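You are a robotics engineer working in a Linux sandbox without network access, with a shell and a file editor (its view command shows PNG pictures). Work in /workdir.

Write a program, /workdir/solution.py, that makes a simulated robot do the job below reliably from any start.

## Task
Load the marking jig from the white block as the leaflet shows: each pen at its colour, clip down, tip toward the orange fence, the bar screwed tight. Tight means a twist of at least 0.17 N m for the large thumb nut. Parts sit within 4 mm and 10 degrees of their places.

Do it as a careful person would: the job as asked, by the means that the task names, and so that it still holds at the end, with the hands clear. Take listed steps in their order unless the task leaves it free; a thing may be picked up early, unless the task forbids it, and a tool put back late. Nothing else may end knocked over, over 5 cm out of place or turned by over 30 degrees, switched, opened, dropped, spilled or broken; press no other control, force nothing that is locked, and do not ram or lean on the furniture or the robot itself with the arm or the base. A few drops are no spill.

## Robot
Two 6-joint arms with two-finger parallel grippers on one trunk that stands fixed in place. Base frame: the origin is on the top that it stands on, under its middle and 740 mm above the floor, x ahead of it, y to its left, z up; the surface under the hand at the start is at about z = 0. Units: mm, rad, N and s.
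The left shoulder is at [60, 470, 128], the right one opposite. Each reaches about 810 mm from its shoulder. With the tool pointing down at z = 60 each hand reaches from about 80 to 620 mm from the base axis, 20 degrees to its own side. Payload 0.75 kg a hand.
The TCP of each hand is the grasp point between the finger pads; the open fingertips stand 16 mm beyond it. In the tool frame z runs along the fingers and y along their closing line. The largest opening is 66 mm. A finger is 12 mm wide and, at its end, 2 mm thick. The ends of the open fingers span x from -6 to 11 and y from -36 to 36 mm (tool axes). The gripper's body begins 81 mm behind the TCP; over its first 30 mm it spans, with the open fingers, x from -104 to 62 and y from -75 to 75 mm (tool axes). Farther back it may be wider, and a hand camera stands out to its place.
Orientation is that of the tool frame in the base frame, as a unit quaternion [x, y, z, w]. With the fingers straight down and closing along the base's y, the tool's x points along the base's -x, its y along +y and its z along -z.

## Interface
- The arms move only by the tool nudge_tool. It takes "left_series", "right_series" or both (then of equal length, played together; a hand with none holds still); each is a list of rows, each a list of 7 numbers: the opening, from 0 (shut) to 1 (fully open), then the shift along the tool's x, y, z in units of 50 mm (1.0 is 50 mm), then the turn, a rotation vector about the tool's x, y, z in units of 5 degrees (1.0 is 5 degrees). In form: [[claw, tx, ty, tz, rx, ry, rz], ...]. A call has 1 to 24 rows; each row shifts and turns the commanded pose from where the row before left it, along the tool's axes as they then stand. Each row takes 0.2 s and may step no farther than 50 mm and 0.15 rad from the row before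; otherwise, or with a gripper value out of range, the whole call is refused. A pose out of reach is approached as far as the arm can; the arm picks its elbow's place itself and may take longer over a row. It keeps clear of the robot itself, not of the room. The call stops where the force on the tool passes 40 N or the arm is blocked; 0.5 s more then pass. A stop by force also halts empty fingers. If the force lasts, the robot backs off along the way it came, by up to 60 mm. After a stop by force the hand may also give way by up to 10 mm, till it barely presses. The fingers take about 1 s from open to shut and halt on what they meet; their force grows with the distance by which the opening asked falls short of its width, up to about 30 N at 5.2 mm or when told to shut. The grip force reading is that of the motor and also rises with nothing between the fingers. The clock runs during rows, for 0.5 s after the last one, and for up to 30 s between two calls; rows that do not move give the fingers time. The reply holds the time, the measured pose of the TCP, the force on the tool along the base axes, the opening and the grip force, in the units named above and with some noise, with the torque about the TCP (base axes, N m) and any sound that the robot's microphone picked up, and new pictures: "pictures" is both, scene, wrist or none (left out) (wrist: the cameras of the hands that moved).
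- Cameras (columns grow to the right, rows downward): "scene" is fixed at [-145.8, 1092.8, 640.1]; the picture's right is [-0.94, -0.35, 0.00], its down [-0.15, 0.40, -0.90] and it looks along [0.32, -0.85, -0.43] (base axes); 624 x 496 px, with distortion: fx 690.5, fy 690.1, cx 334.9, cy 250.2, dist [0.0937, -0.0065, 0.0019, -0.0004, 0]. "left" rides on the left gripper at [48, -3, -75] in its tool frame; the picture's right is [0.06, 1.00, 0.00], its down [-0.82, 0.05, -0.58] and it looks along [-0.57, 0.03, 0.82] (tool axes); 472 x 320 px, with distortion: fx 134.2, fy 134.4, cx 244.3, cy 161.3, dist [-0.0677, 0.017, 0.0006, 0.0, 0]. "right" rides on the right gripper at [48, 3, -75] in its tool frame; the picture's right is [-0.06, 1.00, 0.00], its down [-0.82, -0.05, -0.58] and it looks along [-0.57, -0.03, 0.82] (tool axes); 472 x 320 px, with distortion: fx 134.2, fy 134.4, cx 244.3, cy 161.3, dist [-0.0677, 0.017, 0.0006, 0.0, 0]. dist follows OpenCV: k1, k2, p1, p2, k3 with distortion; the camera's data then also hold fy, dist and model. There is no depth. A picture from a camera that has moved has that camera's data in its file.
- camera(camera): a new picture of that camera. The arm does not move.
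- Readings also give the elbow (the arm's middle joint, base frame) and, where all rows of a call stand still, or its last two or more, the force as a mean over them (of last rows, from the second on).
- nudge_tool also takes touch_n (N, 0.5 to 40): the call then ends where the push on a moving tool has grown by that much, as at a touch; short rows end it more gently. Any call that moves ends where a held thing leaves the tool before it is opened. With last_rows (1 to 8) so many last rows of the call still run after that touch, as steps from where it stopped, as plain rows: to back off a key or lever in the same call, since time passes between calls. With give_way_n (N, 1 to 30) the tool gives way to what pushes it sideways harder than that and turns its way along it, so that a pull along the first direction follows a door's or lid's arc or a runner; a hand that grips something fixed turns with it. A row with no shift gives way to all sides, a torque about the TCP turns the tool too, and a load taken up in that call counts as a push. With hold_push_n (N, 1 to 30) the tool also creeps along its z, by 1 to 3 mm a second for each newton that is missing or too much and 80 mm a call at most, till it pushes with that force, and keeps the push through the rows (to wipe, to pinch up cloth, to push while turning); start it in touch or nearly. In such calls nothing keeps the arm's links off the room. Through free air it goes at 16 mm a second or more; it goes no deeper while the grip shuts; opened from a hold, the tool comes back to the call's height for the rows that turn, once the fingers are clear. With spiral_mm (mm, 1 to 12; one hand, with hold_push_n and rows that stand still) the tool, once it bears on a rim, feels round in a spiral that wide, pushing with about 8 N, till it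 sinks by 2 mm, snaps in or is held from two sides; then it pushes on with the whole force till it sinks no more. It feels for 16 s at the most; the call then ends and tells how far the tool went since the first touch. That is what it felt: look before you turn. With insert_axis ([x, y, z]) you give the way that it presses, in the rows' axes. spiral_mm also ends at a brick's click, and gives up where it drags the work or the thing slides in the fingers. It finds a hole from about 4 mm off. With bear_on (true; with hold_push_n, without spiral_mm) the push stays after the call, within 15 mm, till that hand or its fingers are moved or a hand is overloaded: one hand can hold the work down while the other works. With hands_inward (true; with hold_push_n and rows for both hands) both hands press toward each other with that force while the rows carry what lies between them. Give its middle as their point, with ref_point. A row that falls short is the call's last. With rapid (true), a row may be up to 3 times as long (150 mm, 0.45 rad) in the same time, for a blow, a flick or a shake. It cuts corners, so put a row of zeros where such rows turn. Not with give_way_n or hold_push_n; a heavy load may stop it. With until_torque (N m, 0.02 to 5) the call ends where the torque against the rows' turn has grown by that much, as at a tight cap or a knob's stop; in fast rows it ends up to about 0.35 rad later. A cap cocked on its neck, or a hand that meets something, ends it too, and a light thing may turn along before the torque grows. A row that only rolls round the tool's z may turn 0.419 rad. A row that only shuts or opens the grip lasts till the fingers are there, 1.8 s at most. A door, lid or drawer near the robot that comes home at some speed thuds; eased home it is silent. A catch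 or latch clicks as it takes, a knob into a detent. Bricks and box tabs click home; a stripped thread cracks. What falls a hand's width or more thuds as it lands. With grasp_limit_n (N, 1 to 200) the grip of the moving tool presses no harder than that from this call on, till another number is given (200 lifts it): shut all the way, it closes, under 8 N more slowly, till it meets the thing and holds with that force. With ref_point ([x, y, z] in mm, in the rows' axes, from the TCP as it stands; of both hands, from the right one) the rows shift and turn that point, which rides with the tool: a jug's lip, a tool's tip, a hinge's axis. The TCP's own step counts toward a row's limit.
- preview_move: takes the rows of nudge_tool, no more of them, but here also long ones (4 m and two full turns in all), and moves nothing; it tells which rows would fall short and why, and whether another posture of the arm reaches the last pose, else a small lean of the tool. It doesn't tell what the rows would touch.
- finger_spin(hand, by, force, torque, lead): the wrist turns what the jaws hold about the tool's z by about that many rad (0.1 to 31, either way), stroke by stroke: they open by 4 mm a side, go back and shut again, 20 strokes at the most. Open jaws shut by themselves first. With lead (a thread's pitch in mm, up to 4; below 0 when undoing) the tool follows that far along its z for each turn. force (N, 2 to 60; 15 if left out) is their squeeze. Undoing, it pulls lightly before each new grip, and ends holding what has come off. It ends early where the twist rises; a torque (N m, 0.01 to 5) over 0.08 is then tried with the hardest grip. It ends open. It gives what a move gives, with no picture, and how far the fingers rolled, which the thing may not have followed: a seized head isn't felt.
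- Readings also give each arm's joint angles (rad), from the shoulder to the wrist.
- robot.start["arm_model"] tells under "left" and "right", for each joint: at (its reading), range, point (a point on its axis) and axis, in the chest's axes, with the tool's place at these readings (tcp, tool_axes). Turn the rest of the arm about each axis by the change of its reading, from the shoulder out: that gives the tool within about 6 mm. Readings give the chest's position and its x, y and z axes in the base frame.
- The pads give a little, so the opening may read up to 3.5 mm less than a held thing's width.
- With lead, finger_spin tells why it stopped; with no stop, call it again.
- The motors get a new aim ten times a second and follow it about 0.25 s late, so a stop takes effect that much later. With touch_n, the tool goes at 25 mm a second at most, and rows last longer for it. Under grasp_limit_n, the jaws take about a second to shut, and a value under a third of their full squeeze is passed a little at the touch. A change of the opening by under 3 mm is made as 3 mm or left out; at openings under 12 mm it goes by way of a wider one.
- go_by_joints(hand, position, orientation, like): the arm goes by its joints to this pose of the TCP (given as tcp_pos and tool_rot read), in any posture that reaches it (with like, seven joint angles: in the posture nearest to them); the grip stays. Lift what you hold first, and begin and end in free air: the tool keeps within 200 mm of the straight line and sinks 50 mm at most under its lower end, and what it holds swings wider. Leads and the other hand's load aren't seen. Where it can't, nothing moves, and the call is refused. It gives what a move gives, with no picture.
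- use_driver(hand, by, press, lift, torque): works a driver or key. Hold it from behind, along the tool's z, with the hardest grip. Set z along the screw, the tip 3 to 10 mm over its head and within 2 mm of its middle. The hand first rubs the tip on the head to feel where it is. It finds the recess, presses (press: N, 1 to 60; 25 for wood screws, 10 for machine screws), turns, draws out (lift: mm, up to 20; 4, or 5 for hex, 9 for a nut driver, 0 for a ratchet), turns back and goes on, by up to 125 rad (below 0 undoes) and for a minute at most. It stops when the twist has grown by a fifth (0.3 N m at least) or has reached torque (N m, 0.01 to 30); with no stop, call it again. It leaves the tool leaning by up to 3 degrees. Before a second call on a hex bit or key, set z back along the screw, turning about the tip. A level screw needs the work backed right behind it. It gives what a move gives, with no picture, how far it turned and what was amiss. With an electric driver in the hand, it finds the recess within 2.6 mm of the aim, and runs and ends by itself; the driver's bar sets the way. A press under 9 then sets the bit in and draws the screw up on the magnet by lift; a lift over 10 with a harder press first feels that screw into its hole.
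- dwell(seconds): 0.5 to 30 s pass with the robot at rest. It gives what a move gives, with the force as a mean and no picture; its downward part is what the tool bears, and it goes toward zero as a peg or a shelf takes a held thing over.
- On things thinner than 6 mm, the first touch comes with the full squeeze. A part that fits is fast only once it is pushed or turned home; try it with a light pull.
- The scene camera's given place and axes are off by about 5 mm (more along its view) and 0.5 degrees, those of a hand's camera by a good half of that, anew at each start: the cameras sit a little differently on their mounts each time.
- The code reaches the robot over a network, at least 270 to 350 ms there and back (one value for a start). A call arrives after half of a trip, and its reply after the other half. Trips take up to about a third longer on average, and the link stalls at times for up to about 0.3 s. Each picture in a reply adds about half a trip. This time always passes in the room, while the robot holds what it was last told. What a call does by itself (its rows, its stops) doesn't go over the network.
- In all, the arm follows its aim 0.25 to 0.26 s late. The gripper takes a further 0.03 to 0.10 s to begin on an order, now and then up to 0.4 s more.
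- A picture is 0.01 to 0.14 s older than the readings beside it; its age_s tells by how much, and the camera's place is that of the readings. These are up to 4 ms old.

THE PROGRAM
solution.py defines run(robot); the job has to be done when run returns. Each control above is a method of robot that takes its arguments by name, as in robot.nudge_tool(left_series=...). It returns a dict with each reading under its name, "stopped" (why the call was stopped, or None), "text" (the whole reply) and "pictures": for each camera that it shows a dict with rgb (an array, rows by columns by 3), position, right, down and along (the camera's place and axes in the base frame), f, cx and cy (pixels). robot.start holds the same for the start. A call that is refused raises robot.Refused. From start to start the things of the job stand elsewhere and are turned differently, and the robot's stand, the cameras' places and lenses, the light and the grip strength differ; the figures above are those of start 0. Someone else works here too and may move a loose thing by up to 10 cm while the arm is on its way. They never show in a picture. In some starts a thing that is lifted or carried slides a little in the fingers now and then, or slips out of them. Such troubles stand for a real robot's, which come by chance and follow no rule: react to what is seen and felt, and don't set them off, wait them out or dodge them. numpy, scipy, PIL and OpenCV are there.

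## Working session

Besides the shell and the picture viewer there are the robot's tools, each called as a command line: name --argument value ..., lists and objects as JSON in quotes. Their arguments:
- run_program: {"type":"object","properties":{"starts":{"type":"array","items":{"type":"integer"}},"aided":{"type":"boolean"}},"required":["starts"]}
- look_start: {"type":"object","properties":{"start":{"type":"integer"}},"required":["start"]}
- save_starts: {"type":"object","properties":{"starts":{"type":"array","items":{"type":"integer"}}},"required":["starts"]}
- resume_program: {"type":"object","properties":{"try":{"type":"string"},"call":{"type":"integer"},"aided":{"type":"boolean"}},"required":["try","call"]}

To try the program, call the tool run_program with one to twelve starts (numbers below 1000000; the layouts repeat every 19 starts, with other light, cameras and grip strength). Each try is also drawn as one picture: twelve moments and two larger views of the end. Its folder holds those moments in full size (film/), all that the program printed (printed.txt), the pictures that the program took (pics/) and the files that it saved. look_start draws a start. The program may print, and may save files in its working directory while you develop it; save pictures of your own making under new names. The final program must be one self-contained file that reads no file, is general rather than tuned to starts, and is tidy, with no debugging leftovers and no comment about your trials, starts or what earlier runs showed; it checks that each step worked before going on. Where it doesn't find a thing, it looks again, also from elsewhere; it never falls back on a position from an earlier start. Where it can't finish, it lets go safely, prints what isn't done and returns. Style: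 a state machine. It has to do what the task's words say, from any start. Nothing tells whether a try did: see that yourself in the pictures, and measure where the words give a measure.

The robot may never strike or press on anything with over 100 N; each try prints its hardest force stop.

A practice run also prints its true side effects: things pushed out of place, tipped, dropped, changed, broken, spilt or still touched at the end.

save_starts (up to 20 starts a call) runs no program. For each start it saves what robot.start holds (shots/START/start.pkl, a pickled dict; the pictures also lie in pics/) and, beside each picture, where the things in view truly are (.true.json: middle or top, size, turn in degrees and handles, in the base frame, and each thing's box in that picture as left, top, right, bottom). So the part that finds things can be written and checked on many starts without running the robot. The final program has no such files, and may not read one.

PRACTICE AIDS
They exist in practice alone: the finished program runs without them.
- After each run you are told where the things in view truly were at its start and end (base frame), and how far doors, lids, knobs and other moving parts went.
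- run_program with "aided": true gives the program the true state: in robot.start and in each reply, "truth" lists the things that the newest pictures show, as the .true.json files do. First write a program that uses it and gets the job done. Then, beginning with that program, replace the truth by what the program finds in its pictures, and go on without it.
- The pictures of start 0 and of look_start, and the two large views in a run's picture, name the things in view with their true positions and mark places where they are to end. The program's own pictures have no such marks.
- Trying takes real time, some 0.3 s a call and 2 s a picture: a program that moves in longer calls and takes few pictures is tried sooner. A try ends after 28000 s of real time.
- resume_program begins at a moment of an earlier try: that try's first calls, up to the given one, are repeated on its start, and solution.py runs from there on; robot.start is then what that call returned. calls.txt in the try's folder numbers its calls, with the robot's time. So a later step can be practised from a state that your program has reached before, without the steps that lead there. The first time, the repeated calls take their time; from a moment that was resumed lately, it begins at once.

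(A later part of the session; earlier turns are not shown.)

run_program --starts '[155,156,157,158,159,160,161,162,163,164,165,166]'

```text
start 155: the program ran to its end; ended at 1249 s after 589 calls; force stops 0; side effects: none; picture: runs/042_start155/film.png
truly, at the start (base frame, mm): thick pen middle [301.0, 231.0, 76.0], turned 8.0 degrees; thick pen middle [259.0, 280.0, 76.0], turned -14.0 degrees; thick pen middle [385.0, 230.0, 76.0], turned 20.0 degrees; thick pen middle [385.0, 279.0, 76.0], turned 0.0 degrees; thick pen middle [259.0, 231.0, 76.0], turned -6.0 degrees; thick pen middle [301.0, 279.0, 76.0], turned 12.0 degrees; thick pen middle [427.0, 232.0, 76.0], turned -18.0 degrees; thick pen middle [343.0, 231.0, 76.0], turned 5.0 degrees; thick pen middle [427.0, 279.0, 76.0], turned 16.0 degrees; thick pen middle [343.0, 280.0, 76.0], turned -9.0 degrees; clamp bar middle [460.0, 0.0, 22.0], turned -90.0 degrees; large thumb nut middle [310.0, -217.0, 16.0], turned -152.0 degrees; large thumb nut middle [111.0, -116.0, 8.0], turned 168.0 degrees; leaflet middle [596.0, 67.0, 133.0], turned -93.0 degrees; ink refill middle [304.0, -386.0, 52.0], turned -90.0 degrees; ink refill middle [254.0, -386.0, 52.0], turned -90.0 degrees
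truly, at the end (base frame, mm): thick pen middle [312.0, 117.0, 27.0], turned 90.0 degrees; thick pen middle [312.0, 65.0, 27.0], turned -90.0 degrees; thick pen middle [312.0, 91.0, 27.0], turned -90.0 degrees; thick pen middle [313.0, 13.0, 27.0], turned 90.0 degrees; thick pen middle [312.0, 39.0, 27.0], turned 90.0 degrees; thick pen middle [314.0, -39.0, 27.0], turned 90.0 degrees; thick pen middle [312.0, -13.0, 27.0], turned 90.0 degrees; thick pen middle [311.0, -65.0, 27.0], turned -90.0 degrees; thick pen middle [310.0, -117.0, 27.0], turned -90.0 degrees; thick pen middle [311.0, -91.0, 27.0], turned -90.0 degrees; clamp bar middle [346.0, 0.0, 41.0], turned -90.0 degrees; large thumb nut middle [347.0, -147.0, 55.0], turned -174.0 degrees; large thumb nut middle [347.0, 147.0, 55.0], turned -33.0 degrees; pen grip middle [255.0, -445.0, 33.0], turned -80.0 degrees; pen grip middle [305.0, -445.0, 33.0], turned -60.0 degrees; pen grip middle [355.0, -445.0, 33.0], turned -90.0 degrees
The jig is loaded.

start 156: the program ran to its end; ended at 1278 s after 617 calls; force stops 0; side effects: none; picture: runs/042_start156/film.png
truly, at the start (base frame, mm): thick pen middle [301.0, 331.0, 76.0], turned 8.0 degrees; thick pen middle [259.0, 380.0, 76.0], turned -14.0 degrees; thick pen middle [385.0, 330.0, 76.0], turned 20.0 degrees; thick pen middle [385.0, 379.0, 76.0], turned 0.0 degrees; thick pen middle [259.0, 331.0, 76.0], turned -6.0 degrees; thick pen middle [301.0, 379.0, 76.0], turned 12.0 degrees; thick pen middle [427.0, 332.0, 76.0], turned -18.0 degrees; thick pen middle [343.0, 331.0, 76.0], turned 5.0 degrees; thick pen middle [427.0, 378.0, 76.0], turned 16.0 degrees; thick pen middle [343.0, 379.0, 76.0], turned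 -9.0 degrees; clamp bar middle [453.0, -39.0, 20.0], turned -89.0 degrees; large thumb nut middle [208.0, -156.0, 8.0], turned 30.0 degrees; large thumb nut middle [239.0, -207.0, 8.0], turned 109.0 degrees; pen grip middle [405.0, -345.0, 33.0], turned -70.0 degrees; pen grip middle [355.0, -345.0, 33.0], turned -90.0 degrees; pen grip middle [305.0, -345.0, 33.0], turned -60.0 degrees
truly, at the end (base frame, mm): thick pen middle [312.0, 217.0, 27.0], turned 90.0 degrees; thick pen middle [312.0, 165.0, 27.0], turned 90.0 degrees; thick pen middle [313.0, 191.0, 27.0], turned -90.0 degrees; thick pen middle [313.0, 113.0, 27.0], turned 90.0 degrees; thick pen middle [312.0, 139.0, 27.0], turned -90.0 degrees; thick pen middle [313.0, 61.0, 27.0], turned 90.0 degrees; thick pen middle [313.0, 87.0, 27.0], turned -90.0 degrees; thick pen middle [313.0, 35.0, 27.0], turned 90.0 degrees; thick pen middle [313.0, -17.0, 27.0], turned -90.0 degrees; thick pen middle [312.0, 9.0, 27.0], turned -90.0 degrees; clamp bar middle [347.0, 100.0, 41.0], turned -90.0 degrees; large thumb nut middle [347.0, 247.0, 55.0], turned 7.0 degrees; large thumb nut middle [347.0, -47.0, 55.0], turned 117.0 degrees; ink refill middle [254.0, -286.0, 52.0], turned -90.0 degrees; ink refill middle [304.0, -286.0, 52.0], turned -90.0 degrees; ink refill middle [354.0, -286.0, 52.0], turned -90.0 degrees
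set_nut: the nut has slid in the fingers
The jig is loaded.

start 157: the program ran to its end; ended at 1172 s after 548 calls; force stops 0; side effects: none; picture: runs/042_start157/film.png
truly, at the start (base frame, mm): thick pen middle [251.0, 281.0, 76.0], turned 8.0 degrees; thick pen middle [209.0, 330.0, 76.0], turned -14.0 degrees; thick pen middle [335.0, 280.0, 76.0], turned 20.0 degrees; thick pen middle [335.0, 329.0, 76.0], turned 0.0 degrees; thick pen middle [209.0, 281.0, 76.0], turned -6.0 degrees; thick pen middle [251.0, 329.0, 76.0], turned 12.0 degrees; thick pen middle [377.0, 282.0, 76.0], turned -18.0 degrees; thick pen middle [293.0, 281.0, 76.0], turned 5.0 degrees; thick pen middle [377.0, 328.0, 76.0], turned 16.0 degrees; thick pen middle [293.0, 329.0, 76.0], turned -9.0 degrees; clamp bar middle [375.0, 67.0, 20.0], turned -81.0 degrees; large thumb nut middle [402.0, -142.0, 8.0], turned -86.0 degrees; large thumb nut middle [107.0, 81.0, 8.0], turned -75.0 degrees; pen grip middle [355.0, -395.0, 33.0], turned -70.0 degrees; ink refill middle [354.0, -336.0, 52.0], turned -90.0 degrees; pen grip middle [305.0, -395.0, 33.0], turned -90.0 degrees
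truly, at the end (base frame, mm): thick pen middle [262.0, 167.0, 27.0], turned 90.0 degrees; thick pen middle [263.0, 115.0, 27.0], turned 90.0 degrees; thick pen middle [262.0, 141.0, 27.0], turned 90.0 degrees; thick pen middle [262.0, 63.0, 27.0], turned 90.0 degrees; thick pen middle [263.0, 89.0, 27.0], turned 90.0 degrees; thick pen middle [263.0, 11.0, 27.0], turned 90.0 degrees; thick pen middle [261.0, 37.0, 27.0], turned 90.0 degrees; thick pen middle [263.0, -15.0, 27.0], turned -90.0 degrees; thick pen middle [261.0, -67.0, 27.0], turned 90.0 degrees; thick pen middle [263.0, -41.0, 27.0], turned 90.0 degrees; clamp bar middle [297.0, 51.0, 41.0], turned -90.0 degrees; large thumb nut middle [297.0, -97.0, 55.0], turned -106.0 degrees; large thumb nut middle [297.0, 197.0, 55.0], turned -99.0 degrees; pen grip middle [205.0, -395.0, 33.0], turned -80.0 degrees; pen grip middle [255.0, -395.0, 33.0], turned -60.0 degrees
The jig is loaded.

start 158: the program ran to its end; ended at 1213 s after 570 calls; force stops 0; side effects: none; picture: runs/042_start158/film.png
truly, at the start (base frame, mm): thick pen middle [301.0, 231.0, 76.0], turned 8.0 degrees; thick pen middle [259.0, 280.0, 76.0], turned -14.0 degrees; thick pen middle [385.0, 230.0, 76.0], turned 20.0 degrees; thick pen middle [385.0, 279.0, 76.0], turned 0.0 degrees; thick pen middle [259.0, 231.0, 76.0], turned -6.0 degrees; thick pen middle [301.0, 279.0, 76.0], turned 12.0 degrees; thick pen middle [427.0, 232.0, 76.0], turned -18.0 degrees; thick pen middle [343.0, 231.0, 76.0], turned 5.0 degrees; thick pen middle [427.0, 278.0, 76.0], turned 16.0 degrees; thick pen middle [343.0, 279.0, 76.0], turned -9.0 degrees; clamp bar middle [467.0, -4.0, 22.0], turned -89.0 degrees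; large thumb nut middle [152.0, -278.0, 8.0], turned 91.0 degrees; large thumb nut middle [241.0, -184.0, 8.0], turned -145.0 degrees; pen grip middle [405.0, -445.0, 33.0], turned -70.0 degrees; ink refill middle [404.0, -386.0, 52.0], turned -90.0 degrees; pen grip middle [355.0, -445.0, 33.0], turned -90.0 degrees
truly, at the end (base frame, mm): thick pen middle [312.0, 117.0, 27.0], turned 90.0 degrees; thick pen middle [313.0, 65.0, 27.0], turned -90.0 degrees; thick pen middle [313.0, 91.0, 27.0], turned -90.0 degrees; thick pen middle [312.0, 13.0, 27.0], turned 90.0 degrees; thick pen middle [313.0, 39.0, 27.0], turned 90.0 degrees; thick pen middle [312.0, -39.0, 27.0], turned 90.0 degrees; thick pen middle [311.0, -13.0, 27.0], turned 90.0 degrees; thick pen middle [313.0, -65.0, 27.0], turned -90.0 degrees; thick pen middle [311.0, -117.0, 27.0], turned 90.0 degrees; thick pen middle [312.0, -91.0, 27.0], turned -90.0 degrees; clamp bar middle [347.0, 1.0, 41.0], turned -90.0 degrees; large thumb nut middle [347.0, -147.0, 55.0], turned 69.0 degrees; large thumb nut middle [347.0, 147.0, 55.0], turned 58.0 degrees; ink refill middle [254.0, -386.0, 52.0], turned -90.0 degrees; ink refill middle [304.0, -386.0, 52.0], turned -90.0 degrees; ink refill middle [354.0, -386.0, 52.0], turned -90.0 degrees
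The jig is loaded.

start 159: the program ran to its end; ended at 1176 s after 573 calls; force stops 0; side effects: none; picture: runs/042_start159/film.png
truly, at the start (base frame, mm): thick pen middle [301.0, 231.0, 76.0], turned 8.0 degrees; thick pen middle [259.0, 280.0, 76.0], turned -14.0 degrees; thick pen middle [385.0, 230.0, 76.0], turned 20.0 degrees; thick pen middle [385.0, 279.0, 76.0], turned 0.0 degrees; thick pen middle [259.0, 231.0, 76.0], turned -6.0 degrees; thick pen middle [301.0, 279.0, 76.0], turned 12.0 degrees; thick pen middle [427.0, 232.0, 76.0], turned -18.0 degrees; thick pen middle [343.0, 231.0, 76.0], turned 5.0 degrees; thick pen middle [427.0, 278.0, 76.0], turned 16.0 degrees; thick pen middle [343.0, 279.0, 76.0], turned -9.0 degrees; clamp bar middle [448.0, -37.0, 22.0], turned -84.0 degrees; large thumb nut middle [167.0, -69.0, 8.0], turned -143.0 degrees; large thumb nut middle [201.0, -178.0, 8.0], turned -126.0 degrees; pen grip middle [405.0, -445.0, 33.0], turned -70.0 degrees; ink refill middle [404.0, -386.0, 52.0], turned -90.0 degrees; pen grip middle [355.0, -445.0, 33.0], turned -90.0 degrees
truly, at the end (base frame, mm): thick pen middle [311.0, 117.0, 27.0], turned -90.0 degrees; thick pen middle [313.0, 65.0, 27.0], turned 90.0 degrees; thick pen middle [312.0, 91.0, 27.0], turned 90.0 degrees; thick pen middle [312.0, 13.0, 27.0], turned 90.0 degrees; thick pen middle [312.0, 39.0, 27.0], turned 90.0 degrees; thick pen middle [312.0, -39.0, 27.0], turned -90.0 degrees; thick pen middle [312.0, -13.0, 27.0], turned -90.0 degrees; thick pen middle [314.0, -65.0, 27.0], turned 90.0 degrees; thick pen middle [313.0, -117.0, 27.0], turned 90.0 degrees; thick pen middle [311.0, -91.0, 27.0], turned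 90.0 degrees; clamp bar middle [347.0, 1.0, 41.0], turned -90.0 degrees; large thumb nut middle [347.0, 147.0, 55.0], turned -163.0 degrees; large thumb nut middle [347.0, -147.0, 55.0], turned -148.0 degrees; ink refill middle [254.0, -386.0, 52.0], turned -90.0 degrees; ink refill middle [304.0, -386.0, 52.0], turned -90.0 degrees; ink refill middle [354.0, -386.0, 52.0], turned -90.0 degrees
The jig is loaded.

start 160: the program ran to its end; ended at 1555 s after 721 calls; force stops 0; side effects: none; picture: runs/042_start160/film.png
truly, at the start (base frame, mm): thick pen middle [251.0, 231.0, 76.0], turned 8.0 degrees; thick pen middle [209.0, 280.0, 76.0], turned -14.0 degrees; thick pen middle [335.0, 230.0, 76.0], turned 20.0 degrees; thick pen middle [335.0, 279.0, 76.0], turned 0.0 degrees; thick pen middle [209.0, 231.0, 76.0], turned -6.0 degrees; thick pen middle [251.0, 279.0, 76.0], turned 12.0 degrees; thick pen middle [377.0, 232.0, 76.0], turned -18.0 degrees; thick pen middle [293.0, 231.0, 76.0], turned 5.0 degrees; thick pen middle [377.0, 279.0, 76.0], turned 16.0 degrees; thick pen middle [293.0, 280.0, 76.0], turned -9.0 degrees; clamp bar middle [378.0, 17.0, 15.0], turned 95.0 degrees; large thumb nut middle [355.0, -283.0, 8.0], turned -174.0 degrees; large thumb nut middle [184.0, -273.0, 8.0], turned -99.0 degrees; leaflet middle [550.0, 24.0, 133.0], turned -88.0 degrees; ink refill middle [304.0, -386.0, 52.0], turned -90.0 degrees; ink refill middle [254.0, -386.0, 52.0], turned -90.0 degrees
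truly, at the end (base frame, mm): thick pen middle [262.0, 117.0, 27.0], turned -90.0 degrees; thick pen middle [263.0, 65.0, 27.0], turned 90.0 degrees; thick pen middle [263.0, 91.0, 27.0], turned -90.0 degrees; thick pen middle [262.0, 13.0, 27.0], turned 90.0 degrees; thick pen middle [262.0, 39.0, 27.0], turned -90.0 degrees; thick pen middle [262.0, -39.0, 27.0], turned -90.0 degrees; thick pen middle [262.0, -13.0, 27.0], turned 90.0 degrees; thick pen middle [261.0, -65.0, 27.0], turned 90.0 degrees; thick pen middle [263.0, -117.0, 27.0], turned -90.0 degrees; thick pen middle [263.0, -91.0, 27.0], turned 90.0 degrees; clamp bar middle [297.0, 1.0, 41.0], turned 90.0 degrees; large thumb nut middle [297.0, -147.0, 55.0], turned 167.0 degrees; large thumb nut middle [297.0, 147.0, 55.0], turned -8.0 degrees; ink refill middle [204.0, -386.0, 52.0], turned -90.0 degrees; pen grip middle [205.0, -445.0, 33.0], turned -80.0 degrees; pen grip middle [255.0, -445.0, 33.0], turned -60.0 degrees
lift_nut: stopped in row 8 (left hand): the held thing left the tool; the commanded pose is now the measured one
lift_nut: the nut stands on its head
The jig is loaded.

start 161: the program ran to its end; ended at 1296 s after 621 calls; force stops 0; side effects: none; picture: runs/042_start161/film.png
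truly, at the start (base frame, mm): thick pen middle [301.0, 231.0, 76.0], turned 8.0 degrees; thick pen middle [259.0, 280.0, 76.0], turned -14.0 degrees; thick pen middle [385.0, 230.0, 76.0], turned 20.0 degrees; thick pen middle [385.0, 279.0, 76.0], turned 0.0 degrees; thick pen middle [259.0, 231.0, 76.0], turned -6.0 degrees; thick pen middle [301.0, 279.0, 76.0], turned 12.0 degrees; thick pen middle [427.0, 232.0, 76.0], turned -18.0 degrees; thick pen middle [343.0, 231.0, 76.0], turned 5.0 degrees; thick pen middle [427.0, 278.0, 76.0], turned 16.0 degrees; thick pen middle [343.0, 279.0, 76.0], turned -9.0 degrees; clamp bar middle [460.0, 0.0, 22.0], turned -90.0 degrees; large thumb nut middle [120.0, -136.0, 8.0], turned 171.0 degrees; large thumb nut middle [135.0, -292.0, 8.0], turned -152.0 degrees; leaflet middle [588.0, -17.0, 133.0], turned -91.0 degrees; ink refill middle [354.0, -386.0, 52.0], turned -90.0 degrees; ink refill middle [304.0, -386.0, 52.0], turned -90.0 degrees
truly, at the end (base frame, mm): thick pen middle [312.0, 117.0, 27.0], turned -90.0 degrees; thick pen middle [312.0, 65.0, 27.0], turned 90.0 degrees; thick pen middle [311.0, 91.0, 27.0], turned 90.0 degrees; thick pen middle [312.0, 13.0, 27.0], turned -90.0 degrees; thick pen middle [312.0, 39.0, 27.0], turned 90.0 degrees; thick pen middle [313.0, -39.0, 27.0], turned -90.0 degrees; thick pen middle [312.0, -13.0, 27.0], turned -90.0 degrees; thick pen middle [311.0, -65.0, 27.0], turned 90.0 degrees; thick pen middle [310.0, -117.0, 27.0], turned -90.0 degrees; thick pen middle [312.0, -91.0, 27.0], turned -90.0 degrees; clamp bar middle [348.0, 1.0, 41.0], turned -90.0 degrees; large thumb nut middle [347.0, 147.0, 55.0], turned 176.0 degrees; large thumb nut middle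 [347.0, -147.0, 55.0], turned 174.0 degrees; ink refill middle [254.0, -386.0, 52.0], turned -90.0 degrees; ink refill middle [304.0, -386.0, 52.0], turned -90.0 degrees; ink refill middle [354.0, -386.0, 52.0], turned -90.0 degrees
set_nut: the nut has slid in the fingers
The jig is loaded.

start 162: the program ran to its end; ended at 1260 s after 603 calls; force stops 0; side effects: none; picture: runs/042_start162/film.png
truly, at the start (base frame, mm): thick pen middle [301.0, 281.0, 76.0], turned 8.0 degrees; thick pen middle [259.0, 330.0, 76.0], turned -14.0 degrees; thick pen middle [385.0, 280.0, 76.0], turned 20.0 degrees; thick pen middle [385.0, 329.0, 76.0], turned 0.0 degrees; thick pen middle [259.0, 281.0, 76.0], turned -6.0 degrees; thick pen middle [301.0, 329.0, 76.0], turned 12.0 degrees; thick pen middle [427.0, 282.0, 76.0], turned -18.0 degrees; thick pen middle [343.0, 281.0, 76.0], turned 5.0 degrees; thick pen middle [427.0, 328.0, 76.0], turned 16.0 degrees; thick pen middle [343.0, 329.0, 76.0], turned -9.0 degrees; clamp bar middle [495.0, -64.0, 6.0], turned 90.0 degrees; large thumb nut middle [107.0, 93.0, 8.0], turned -113.0 degrees; large thumb nut middle [420.0, 100.0, 8.0], turned -38.0 degrees; pen grip middle [405.0, -395.0, 33.0], turned -70.0 degrees; pen grip middle [355.0, -395.0, 33.0], turned -90.0 degrees; ink refill middle [404.0, -336.0, 52.0], turned -90.0 degrees
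truly, at the end (base frame, mm): thick pen middle [312.0, 167.0, 27.0], turned -90.0 degrees; thick pen middle [311.0, 115.0, 27.0], turned 90.0 degrees; thick pen middle [312.0, 141.0, 27.0], turned -90.0 degrees; thick pen middle [312.0, 63.0, 27.0], turned 90.0 degrees; thick pen middle [313.0, 89.0, 27.0], turned 90.0 degrees; thick pen middle [311.0, 11.0, 27.0], turned -90.0 degrees; thick pen middle [312.0, 37.0, 27.0], turned -90.0 degrees; thick pen middle [312.0, -15.0, 27.0], turned -90.0 degrees; thick pen middle [312.0, -67.0, 27.0], turned -90.0 degrees; thick pen middle [312.0, -41.0, 27.0], turned -90.0 degrees; clamp bar middle [346.0, 50.0, 41.0], turned 90.0 degrees; large thumb nut middle [347.0, -97.0, 55.0], turned -133.0 degrees; large thumb nut middle [347.0, 197.0, 55.0], turned -60.0 degrees; ink refill middle [254.0, -336.0, 52.0], turned -90.0 degrees; ink refill middle [354.0, -336.0, 52.0], turned -90.0 degrees; pen grip middle [255.0, -395.0, 33.0], turned -80.0 degrees
drag_bar: the bar had to be dragged clear
The jig is loaded.

start 163: the program ran to its end; ended at 1334 s after 621 calls; force stops 0; side effects: none; picture: runs/042_start163/film.png
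truly, at the start (base frame, mm): thick pen middle [301.0, 231.0, 76.0], turned 8.0 degrees; thick pen middle [259.0, 280.0, 76.0], turned -14.0 degrees; thick pen middle [385.0, 230.0, 76.0], turned 20.0 degrees; thick pen middle [385.0, 279.0, 76.0], turned 0.0 degrees; thick pen middle [259.0, 231.0, 76.0], turned -6.0 degrees; thick pen middle [301.0, 279.0, 76.0], turned 12.0 degrees; thick pen middle [427.0, 232.0, 76.0], turned -18.0 degrees; thick pen middle [343.0, 231.0, 76.0], turned 5.0 degrees; thick pen middle [427.0, 278.0, 76.0], turned 16.0 degrees; thick pen middle [343.0, 279.0, 76.0], turned -9.0 degrees; clamp bar middle [460.0, 0.0, 22.0], turned -90.0 degrees; large thumb nut middle [166.0, 106.0, 8.0], turned 107.0 degrees; large thumb nut middle [411.0, -169.0, 8.0], turned -38.0 degrees; leaflet middle [615.0, 104.0, 133.0], turned -91.0 degrees; ink refill middle [304.0, -386.0, 52.0], turned -90.0 degrees; ink refill middle [254.0, -386.0, 52.0], turned -90.0 degrees
truly, at the end (base frame, mm): thick pen middle [312.0, 117.0, 27.0], turned -90.0 degrees; thick pen middle [312.0, 65.0, 27.0], turned 90.0 degrees; thick pen middle [311.0, 91.0, 27.0], turned -90.0 degrees; thick pen middle [312.0, 13.0, 27.0], turned -90.0 degrees; thick pen middle [311.0, 39.0, 27.0], turned 90.0 degrees; thick pen middle [311.0, -39.0, 27.0], turned 90.0 degrees; thick pen middle [312.0, -13.0, 27.0], turned -90.0 degrees; thick pen middle [312.0, -65.0, 27.0], turned -90.0 degrees; thick pen middle [312.0, -117.0, 27.0], turned -90.0 degrees; thick pen middle [313.0, -91.0, 27.0], turned -90.0 degrees; clamp bar middle [346.0, 1.0, 41.0], turned -90.0 degrees; large thumb nut middle [347.0, 147.0, 55.0], turned 84.0 degrees; large thumb nut middle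 [347.0, -147.0, 55.0], turned -62.0 degrees; ink refill middle [354.0, -386.0, 52.0], turned -90.0 degrees; pen grip middle [255.0, -445.0, 33.0], turned -80.0 degrees; pen grip middle [305.0, -445.0, 33.0], turned -60.0 degrees
lift_bar: stopped in row 10 (right hand): the held thing left the tool; the commanded pose is now the measured one
The jig is loaded.

start 164: the program ran to its end; ended at 1250 s after 595 calls; force stops 0; side effects: none; picture: runs/042_start164/film.png
truly, at the start (base frame, mm): thick pen middle [251.0, 231.0, 76.0], turned 8.0 degrees; thick pen middle [209.0, 280.0, 76.0], turned -14.0 degrees; thick pen middle [335.0, 230.0, 76.0], turned 20.0 degrees; thick pen middle [335.0, 279.0, 76.0], turned 0.0 degrees; thick pen middle [209.0, 231.0, 76.0], turned -6.0 degrees; thick pen middle [251.0, 279.0, 76.0], turned 12.0 degrees; thick pen middle [377.0, 232.0, 76.0], turned -18.0 degrees; thick pen middle [293.0, 231.0, 76.0], turned 5.0 degrees; thick pen middle [377.0, 278.0, 76.0], turned 16.0 degrees; thick pen middle [293.0, 279.0, 76.0], turned -9.0 degrees; clamp bar middle [429.0, -112.0, 22.0], turned -91.0 degrees; large thumb nut middle [15.0, -86.0, 8.0], turned -17.0 degrees; large thumb nut middle [104.0, 39.0, 8.0], turned -96.0 degrees; pen grip middle [355.0, -445.0, 33.0], turned -70.0 degrees; ink refill middle [354.0, -386.0, 52.0], turned -90.0 degrees; pen grip middle [305.0, -445.0, 33.0], turned -90.0 degrees
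truly, at the end (base frame, mm): thick pen middle [263.0, 117.0, 27.0], turned -90.0 degrees; thick pen middle [262.0, 65.0, 27.0], turned -90.0 degrees; thick pen middle [262.0, 91.0, 27.0], turned -90.0 degrees; thick pen middle [261.0, 13.0, 27.0], turned 90.0 degrees; thick pen middle [262.0, 39.0, 27.0], turned -90.0 degrees; thick pen middle [264.0, -39.0, 27.0], turned -90.0 degrees; thick pen middle [264.0, -13.0, 27.0], turned 90.0 degrees; thick pen middle [262.0, -65.0, 27.0], turned -90.0 degrees; thick pen middle [263.0, -117.0, 27.0], turned -90.0 degrees; thick pen middle [263.0, -91.0, 27.0], turned -90.0 degrees; clamp bar middle [297.0, 1.0, 41.0], turned -90.0 degrees; large thumb nut middle [297.0, -147.0, 55.0], turned -26.0 degrees; large thumb nut middle [297.0, 147.0, 55.0], turned -103.0 degrees; ink refill middle [204.0, -386.0, 52.0], turned -90.0 degrees; ink refill middle [254.0, -386.0, 52.0], turned -90.0 degrees; ink refill middle [304.0, -386.0, 52.0], turned -90.0 degrees
The jig is loaded.

start 165: the program ran to its end; ended at 1216 s after 577 calls; force stops 0; side effects: none; picture: runs/042_start165/film.png
truly, at the start (base frame, mm): thick pen middle [301.0, 231.0, 76.0], turned 8.0 degrees; thick pen middle [259.0, 280.0, 76.0], turned -14.0 degrees; thick pen middle [385.0, 230.0, 76.0], turned 20.0 degrees; thick pen middle [385.0, 279.0, 76.0], turned 0.0 degrees; thick pen middle [259.0, 231.0, 76.0], turned -6.0 degrees; thick pen middle [301.0, 279.0, 76.0], turned 12.0 degrees; thick pen middle [427.0, 232.0, 76.0], turned -18.0 degrees; thick pen middle [343.0, 231.0, 76.0], turned 5.0 degrees; thick pen middle [427.0, 278.0, 76.0], turned 16.0 degrees; thick pen middle [343.0, 279.0, 76.0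], turned -9.0 degrees; clamp bar middle [460.0, 0.0, 22.0], turned -90.0 degrees; large thumb nut middle [449.0, -262.0, 8.0], turned 58.0 degrees; large thumb nut middle [91.0, -237.0, 8.0], turned 84.0 degrees; ink refill middle [404.0, -386.0, 52.0], turned -90.0 degrees; pen grip middle [405.0, -445.0, 33.0], turned -70.0 degrees; ink refill middle [354.0, -386.0, 52.0], turned -90.0 degrees
truly, at the end (base frame, mm): thick pen middle [312.0, 117.0, 27.0], turned 90.0 degrees; thick pen middle [312.0, 65.0, 27.0], turned 90.0 degrees; thick pen middle [311.0, 91.0, 27.0], turned -90.0 degrees; thick pen middle [312.0, 13.0, 27.0], turned -90.0 degrees; thick pen middle [313.0, 39.0, 27.0], turned 90.0 degrees; thick pen middle [310.0, -39.0, 27.0], turned -90.0 degrees; thick pen middle [313.0, -13.0, 27.0], turned 90.0 degrees; thick pen middle [312.0, -65.0, 27.0], turned -90.0 degrees; thick pen middle [313.0, -117.0, 27.0], turned -90.0 degrees; thick pen middle [311.0, -91.0, 27.0], turned 90.0 degrees; clamp bar middle [346.0, -1.0, 41.0], turned -90.0 degrees; large thumb nut middle [347.0, -147.0, 55.0], turned 34.0 degrees; large thumb nut middle [347.0, 147.0, 55.0], turned -88.0 degrees; ink refill middle [254.0, -386.0, 52.0], turned -90.0 degrees; ink refill middle [304.0, -386.0, 52.0], turned -90.0 degrees; ink refill middle [354.0, -386.0, 52.0], turned -90.0 degrees
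The jig is loaded.

start 166: the program ran to its end; ended at 1267 s after 615 calls; force stops 0; side effects: none; picture: runs/042_start166/film.png
truly, at the start (base frame, mm): thick pen middle [301.0, 231.0, 76.0], turned 8.0 degrees; thick pen middle [259.0, 280.0, 76.0], turned -14.0 degrees; thick pen middle [385.0, 230.0, 76.0], turned 20.0 degrees; thick pen middle [385.0, 279.0, 76.0], turned 0.0 degrees; thick pen middle [259.0, 231.0, 76.0], turned -6.0 degrees; thick pen middle [301.0, 279.0, 76.0], turned 12.0 degrees; thick pen middle [427.0, 232.0, 76.0], turned -18.0 degrees; thick pen middle [343.0, 231.0, 76.0], turned 5.0 degrees; thick pen middle [427.0, 278.0, 76.0], turned 16.0 degrees; thick pen middle [343.0, 279.0, 76.0], turned -9.0 degrees; clamp bar middle [460.0, 0.0, 22.0], turned -90.0 degrees; large thumb nut middle [178.0, -192.0, 8.0], turned -41.0 degrees; large thumb nut middle [247.0, -297.0, 8.0], turned -171.0 degrees; leaflet middle [609.0, 6.0, 133.0], turned -86.0 degrees; ink refill middle [304.0, -386.0, 52.0], turned -90.0 degrees; ink refill middle [254.0, -386.0, 52.0], turned -90.0 degrees
truly, at the end (base frame, mm): thick pen middle [312.0, 117.0, 27.0], turned 90.0 degrees; thick pen middle [312.0, 65.0, 27.0], turned 90.0 degrees; thick pen middle [312.0, 91.0, 27.0], turned -90.0 degrees; thick pen middle [311.0, 13.0, 27.0], turned 90.0 degrees; thick pen middle [312.0, 39.0, 27.0], turned -90.0 degrees; thick pen middle [313.0, -39.0, 27.0], turned 90.0 degrees; thick pen middle [312.0, -13.0, 27.0], turned 90.0 degrees; thick pen middle [313.0, -65.0, 27.0], turned 90.0 degrees; thick pen middle [311.0, -117.0, 27.0], turned -90.0 degrees; thick pen middle [312.0, -91.0, 27.0], turned 90.0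 degrees; clamp bar middle [346.0, 0.0, 41.0], turned -90.0 degrees; large thumb nut middle [347.0, -147.0, 55.0], turned -63.0 degrees; large thumb nut middle [347.0, 147.0, 55.0], turned -66.0 degrees; ink refill middle [254.0, -386.0, 52.0], turned -90.0 degrees; ink refill middle [304.0, -386.0, 52.0], turned -90.0 degrees; ink refill middle [354.0, -386.0, 52.0], turned -90.0 degrees
lift_nut: the nut is no longer there
The jig is loaded.
```

```bash
cd /workdir && for s in 160 163; do echo "=== $s"; awk '/left the tool/ && !f {f=1} f' runs/042_start$s/log.txt | grep -v "^      settle\|stroke\|^look\|height" | cut -c1-170 | head -60; done; for s in 156 161; do echo "== $s"; grep -B8 -A22 "has slid" runs/042_start$s/log.txt | grep -v "^      settle" | cut -c1-160; done
```

```text
=== 160
      STOP 1068.9 stopped in row 8 (left hand): the held thing left the tool; the commanded pose is now the measured one
lift_nut: stopped in row 8 (left hand): the held thing left the tool; the commanded pose is now the measured one
== recover t 1070.0 calls 500 cpu 74 
the nut has slipped out of the left hand
== lift_nut t 1080.2 calls 505 cpu 74 
== survey t 1080.2 calls 505 cpu 74 
   survey [('nut', array([139., -38.,   8.]))] [[506.0, -220.0, 0.0], [488.0, 260.0, -0.0]]
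== lift_nut t 1103.7 calls 519 cpu 76 
   nut plan [139.87 -35.75   7.5 ] [0. 0. 1.] left False [-0.26  0.   -0.97] [-0.97  0.    0.26] 44
   nut shift [ 0.05 -0.15  0.  ]
== hand_nut_over t 1137.8 calls 534 cpu 78 
   handover [160.  -40.    7.5] [0. 0. 1.] [-0.15  0.09 -0.98]
== lift_nut t 1151.4 calls 540 cpu 80 
   nut plan [159.73 -40.05   7.5 ] [0. 0. 1.] left True [ 0.  0. -1.] [-0.97 -0.26  0.  ] 44
   nut shift [-0.21 -0.21  0.  ]
   nut shift [-0.34 -0.07  0.  ]
   rim 0.0
lift_nut: the nut stands on its head
== recover t 1183.9 calls 557 cpu 82 
== lift_nut t 1195.5 calls 562 cpu 82 
   nut plan [159.8  -39.86   7.5 ] [ 0. -0. -1.] right False [-0.18  0.68 -0.71] [-0.18  0.68  0.71] 44
   nut shift [-0.09 -0.24  0.  ]
== hand_nut_over t 1219.4 calls 574 cpu 85 
   handover [160.  -60.   12.5] [-1.    0.   -0.09] [-0.64  0.   -0.77]
== lift_nut t 1239.5 calls 581 cpu 87 
   nut plan [162.36 -58.95  12.5 ] [-1.  0.  0.] left False [ 0.  0. -1.] [-1.  0.  0.] 44
== hand_nut_over t 1269.8 calls 595 cpu 89 
   handover [160.  -60.   12.5] [-0.5   0.87  0.  ] [ 0.  0. -1.]
== lift_nut t 1284.8 calls 601 cpu 91 
   nut plan [160.18 -59.19  12.5 ] [-0.5   0.87  0.  ] left False [ 0.13 -0.22 -0.97] [-0.48  0.84 -0.26] 44
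== hand_nut_over t 1317.7 calls 617 cpu 93 
   handover [160.  -60.   12.5] [ 1.   -0.    0.09] [-0.17  0.   -0.98]
== lift_nut t 1333.7 calls 623 cpu 95 
   nut plan [161.22 -59.52  12.5 ] [1. 0. 0.] right False [-0.5   0.   -0.87] [-0.87  0.    0.5 ] 44
== hand_nut_over t 1362.4 calls 637 cpu 97 
   handover [160.  -80.    7.5] [0. 0. 1.] [-0.38  0.66 -0.64]
== lift_nut t 1380.5 calls 644 cpu 99 
   nut plan [161.17 -80.96   7.5 ] [0. 0. 1.] left True [ 0.  0. -1.] [-1.  0.  0.] 44
   nut shift [-0.6   0.42  0.  ]
   nut shift [0.1  0.96 0.  ]
   rim 1.0
== set_nut t 1411.2 calls 658 cpu 102 
   hole in hand [ 0.21 -0.08  0.  ]
   hole in hand [ 0.15 -0.06  0.  ]
   nut on [-0.49  0.24  0.1 ]
   hole in hand [-0.09  0.08 -0.  ]
== screw_nut t 1428.9 calls 667 cpu 103 
      STOP 1533.5 stopped in row 9 (left hand): the torque grew by the amount asked; the commanded pose is now the measured one
      STOP 1547.4 stopped in row 15 (left hand): the torque grew by the amount asked; the commanded pose is now the measured one
== finish t 1551.2 calls 719 cpu 105 
The jig is loaded.
=== 163
      STOP 806.9 stopped in row 10 (right hand): the held thing left the tool; the commanded pose is now the measured one
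lift_bar: stopped in row 10 (right hand): the held thing left the tool; the commanded pose is now the measured one
== recover t 808.0 calls 373 cpu 63 
the bar has slipped out of the right hand
== survey t 818.5 calls 378 cpu 63 
   bar [508.18  -1.73   5.72] False 110 0.55
   survey [('nut', array([ 411., -169.,    8.])), ('nut', array([166., 104.,   8.])), ('bar', array([502.,  -0.,  20.]))] [[519.0, -135.0, -0.0], [512.0, 345.0, 2.0]]
== check_pens t 841.9 calls 392 cpu 65 
   seat 2 [ 0.3   0.35  1.46  0.   -0.08 -0.21] 0.81 blue blue
   seat 1 [-0.05  0.19  0.41  0.   -0.45  0.26] 0.88 blue None
   seat 0 [ 0.96  0.38  0.21  0.   -0.22  0.43] 0.88 blue blue
   seat 4 [ 0.91 -0.69  0.76 -0.   -0.25  0.04] 0.81 red red
   seat 3 [-0.31  0.47  0.54 -0.   -0.69 -0.45] 0.88 red None
   seat 6 [-0.14  0.02  0.3   0.   -0.49  0.3 ] 0.84 green None
   seat 5 [ 1.06  0.28  0.26 -0.   -0.21  0.55] 0.84 green green
   seat 9 [ 0.59 -0.75  0.36  0.   -0.04 -0.13] 0.68 grey grey
   seat 8 [ 1.28 -0.35  0.23  0.   -0.29 -0.04] 0.8 grey None
   seat 7 [ 0.33  0.3   1.22  0.   -0.05 -0.22] 0.84 black black
== reach_for_bar t 860.4 calls 399 cpu 68 
   bar [509.46   2.38   5.72] False 121 0.65
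   bar [509.46   2.39   5.72] False 121 0.65
   bar [505.66  -1.68  10.11] True 113 0.58
   bar [505.49  -1.65  10.08] True 113 0.58
   bar [508.6    1.87   5.93] False 53 0.43
   bar [508.49   2.23   5.79] False 53 0.6
   bar plan right [ 1.    0.    0.52 -0.12  3.5 ] 30
   bar [508.57  -1.58   9.89] True 77 0.95
   bar [510.38  -1.75   5.85] False 91 0.38
   bar plan right [ 1.    0.    0.35 -0.37  3.5 ] 30
   bar [506.75  -1.5    9.89] True 134 0.74
   bar [509.74  -1.67   5.7 ] False 144 0.4
== lift_bar t 899.7 calls 417 cpu 73 (np.float64(1.0), 0, 0.3490658503988659, -0.3665191429188092, 3.5)
== put_bar_aside t 909.1 calls 420 cpu 73 
== reach_for_bar t 921.4 calls 425 cpu 73 
   bar [461.56  -2.95  21.01] False 113 1.0
   bar [461.56  -2.94  21.01] False 113 1.0
   bar [457.79  -7.26  25.61] True 112 0.54
   bar [459.35  -7.61  25.72] True 113 0.29
   bar [461.15  -3.23  21.58] False 53 0.85
   bar shift -0.5
   bar [461.14  -3.32  21.64] False 53 0.85
   bar plan right [1.   0.   0.52 0.   3.5 ] 36
   bar [461.17  -3.06  21.96] False 158 0.98
   bar [457.76  -3.32  25.6 ] True 74 0.93
== lift_bar t 950.0 calls 438 cpu 76 (np.float64(1.0), 0, 0.5235987755982988, 0.0, 3.5)
== lay_bar t 959.2 calls 441 cpu 76 
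   watch [-0.17 -0.06  1.71  0.58  0.03 -0.03] 0.65 at [346.43  -1.31  70.3 ]
   watch -1.5 0.41 at [346.41  -1.69  70.14]
   bar seat [-0.6   0.64  1.62  0.58 -0.11  0.09] 93 0.75
== lift_nut t 995.3 calls 460 cpu 79 
   nut plan [ 411.36 -168.9     7.5 ] [0. 0. 1.] right True [ 0.  0. -1.] [-1.  0.  0.] 44
   nut shift [-0.95 -0.15  0.  ]
   nut shift [0.23 0.77 0.  ]
   rim 1.0
== set_nut t 1021.9 calls 474 cpu 81 
   hole in hand [-0.06  0.08  0.  ]
   hole in hand [-0.06  0.    0.  ]
   nut on [-0.08 -0.21  0.17]
   hole in hand [ 0.18  0.05 -0.  ]
== screw_nut t 1036.4 calls 483 cpu 82 
== 156
   nut on [ 2.45 -0.24  6.38]
look 112 left t=1087 n=278 good=0.79 tool [ 0.1 -0.2 -0.1] [-0.   0.  -0.1] 
   hole in hand [ 2.11 -0.1  -0.  ]
set_nut: the nut has slid in the fingers
== recover t 1087.4 calls 527 cpu 75 
== hand_nut_over t 1090.6 calls 528 cpu 75 
   handover [160.  140.    7.5] [0. 0. 1.] [ 0.  0. -1.]
look 113 left t=1103 n=296 good=0.90 tool [-0.5 -0.1 -0.5] [ 0.2  0.  -0.1] 
== lift_nut t 1109.5 calls 535 cpu 78 
look 114 left t=1118 n=578 good=0.86 tool [0.7 0.1 0.6] [-0.3 -0.1 -0.1] 
   nut plan [162.78 139.04   7.5 ] [0. 0. 1.] left True [ 0.  0. -1.] [-1.  0.  0.] 44
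look 115 left t=1122 n=290 good=0.77 tool [-0.3  0.3  0.1] [-0.   0.1 -0.1] 
   nut shift [-0.23 -0.    0.  ]
look 116 left t=1129 n=195 good=0.87 tool [-0.8 -0.4  0.7] [0.1 0.1 0.2] 
   nut shift [-0.45 -1.25  0.  ]
   rim 1.0
== set_nut t 1132.5 calls 547 cpu 80 
look 117 left t=1135 n=295 good=0.80 tool [ 0.8 -0.2 -0.1] [-0.1 -0.3 -0. ] 
   hole in hand [ 0.    0.08 -0.  ]
look 118 left t=1138 n=279 good=0.84 tool [-0.1  0.3 -0.3] [-0. -0.  0.] 
   hole in hand [ 0.    0.15 -0.  ]
   nut on [-0.08  0.02 -0.13]
look 119 left t=1141 n=283 good=0.85 tool [-0.1 -0.2  0.1] [-0.  -0.1  0. ] 
   hole in hand [0.49 0.31 0.  ]
== screw_nut t 1147.2 calls 555 cpu 81 
look 120 left t=1151 n=294 good=0.85 tool [ 0.   0.2 -0.2] [ 0.2 -0.   0.2] 
== 161
   nut on [ 2.57 -0.83  7.78]
look 110 left t=1107 n=255 good=0.87 tool [-0.1 -0.   0.1] [-0.1 -0.   0. ] 
   hole in hand [ 1.5  -0.15  0.  ]
set_nut: the nut has slid in the fingers
== recover t 1106.6 calls 533 cpu 75 
== hand_nut_over t 1109.8 calls 534 cpu 75 
   handover [160.  140.    7.5] [0. 0. 1.] [ 0.  0. -1.]
look 111 left t=1121 n=233 good=0.93 tool [-0.4 -0.6  0.7] [ 0.1  0.1 -0.2] 
== lift_nut t 1128.4 calls 541 cpu 77 
look 112 left t=1137 n=560 good=0.87 tool [0.8 0.2 1.1] [-0.3  0.2 -0.1] 
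   nut plan [160.31 139.54   7.5 ] [0. 0. 1.] left True [ 0.  0. -1.] [-1.  0.  0.] 44
look 113 left t=1142 n=273 good=0.73 tool [-0.4 -0.4  0.2] [-0.1  0.2 -0. ] 
   nut shift [-0.3   0.23  0.  ]
look 114 left t=1149 n=188 good=0.79 tool [-1.1 -0.6  0.8] [ 0.1 -0.   0.1] 
   nut shift [-0.3   0.25  0.  ]
   rim 0.97
== set_nut t 1151.8 calls 553 cpu 79 
look 115 left t=1154 n=283 good=0.80 tool [ 0.8  0.2 -0.7] [-0.2 -0.1  0.1] 
   hole in hand [-0.09  0.15  0.  ]
look 116 left t=1157 n=254 good=0.83 tool [-0.4 -0.  -0.2] [-0.1  0.1 -0. ] 
   hole in hand [0.   0.08 0.  ]
   nut on [-0.5  -0.05  0.02]
look 117 left t=1162 n=250 good=0.88 tool [ 0.1 -0.   0.1] [-0.  -0.1 -0.1] 
   hole in hand [-0.35 -0.15  0.  ]
== screw_nut t 1167.2 calls 562 cpu 80 
```

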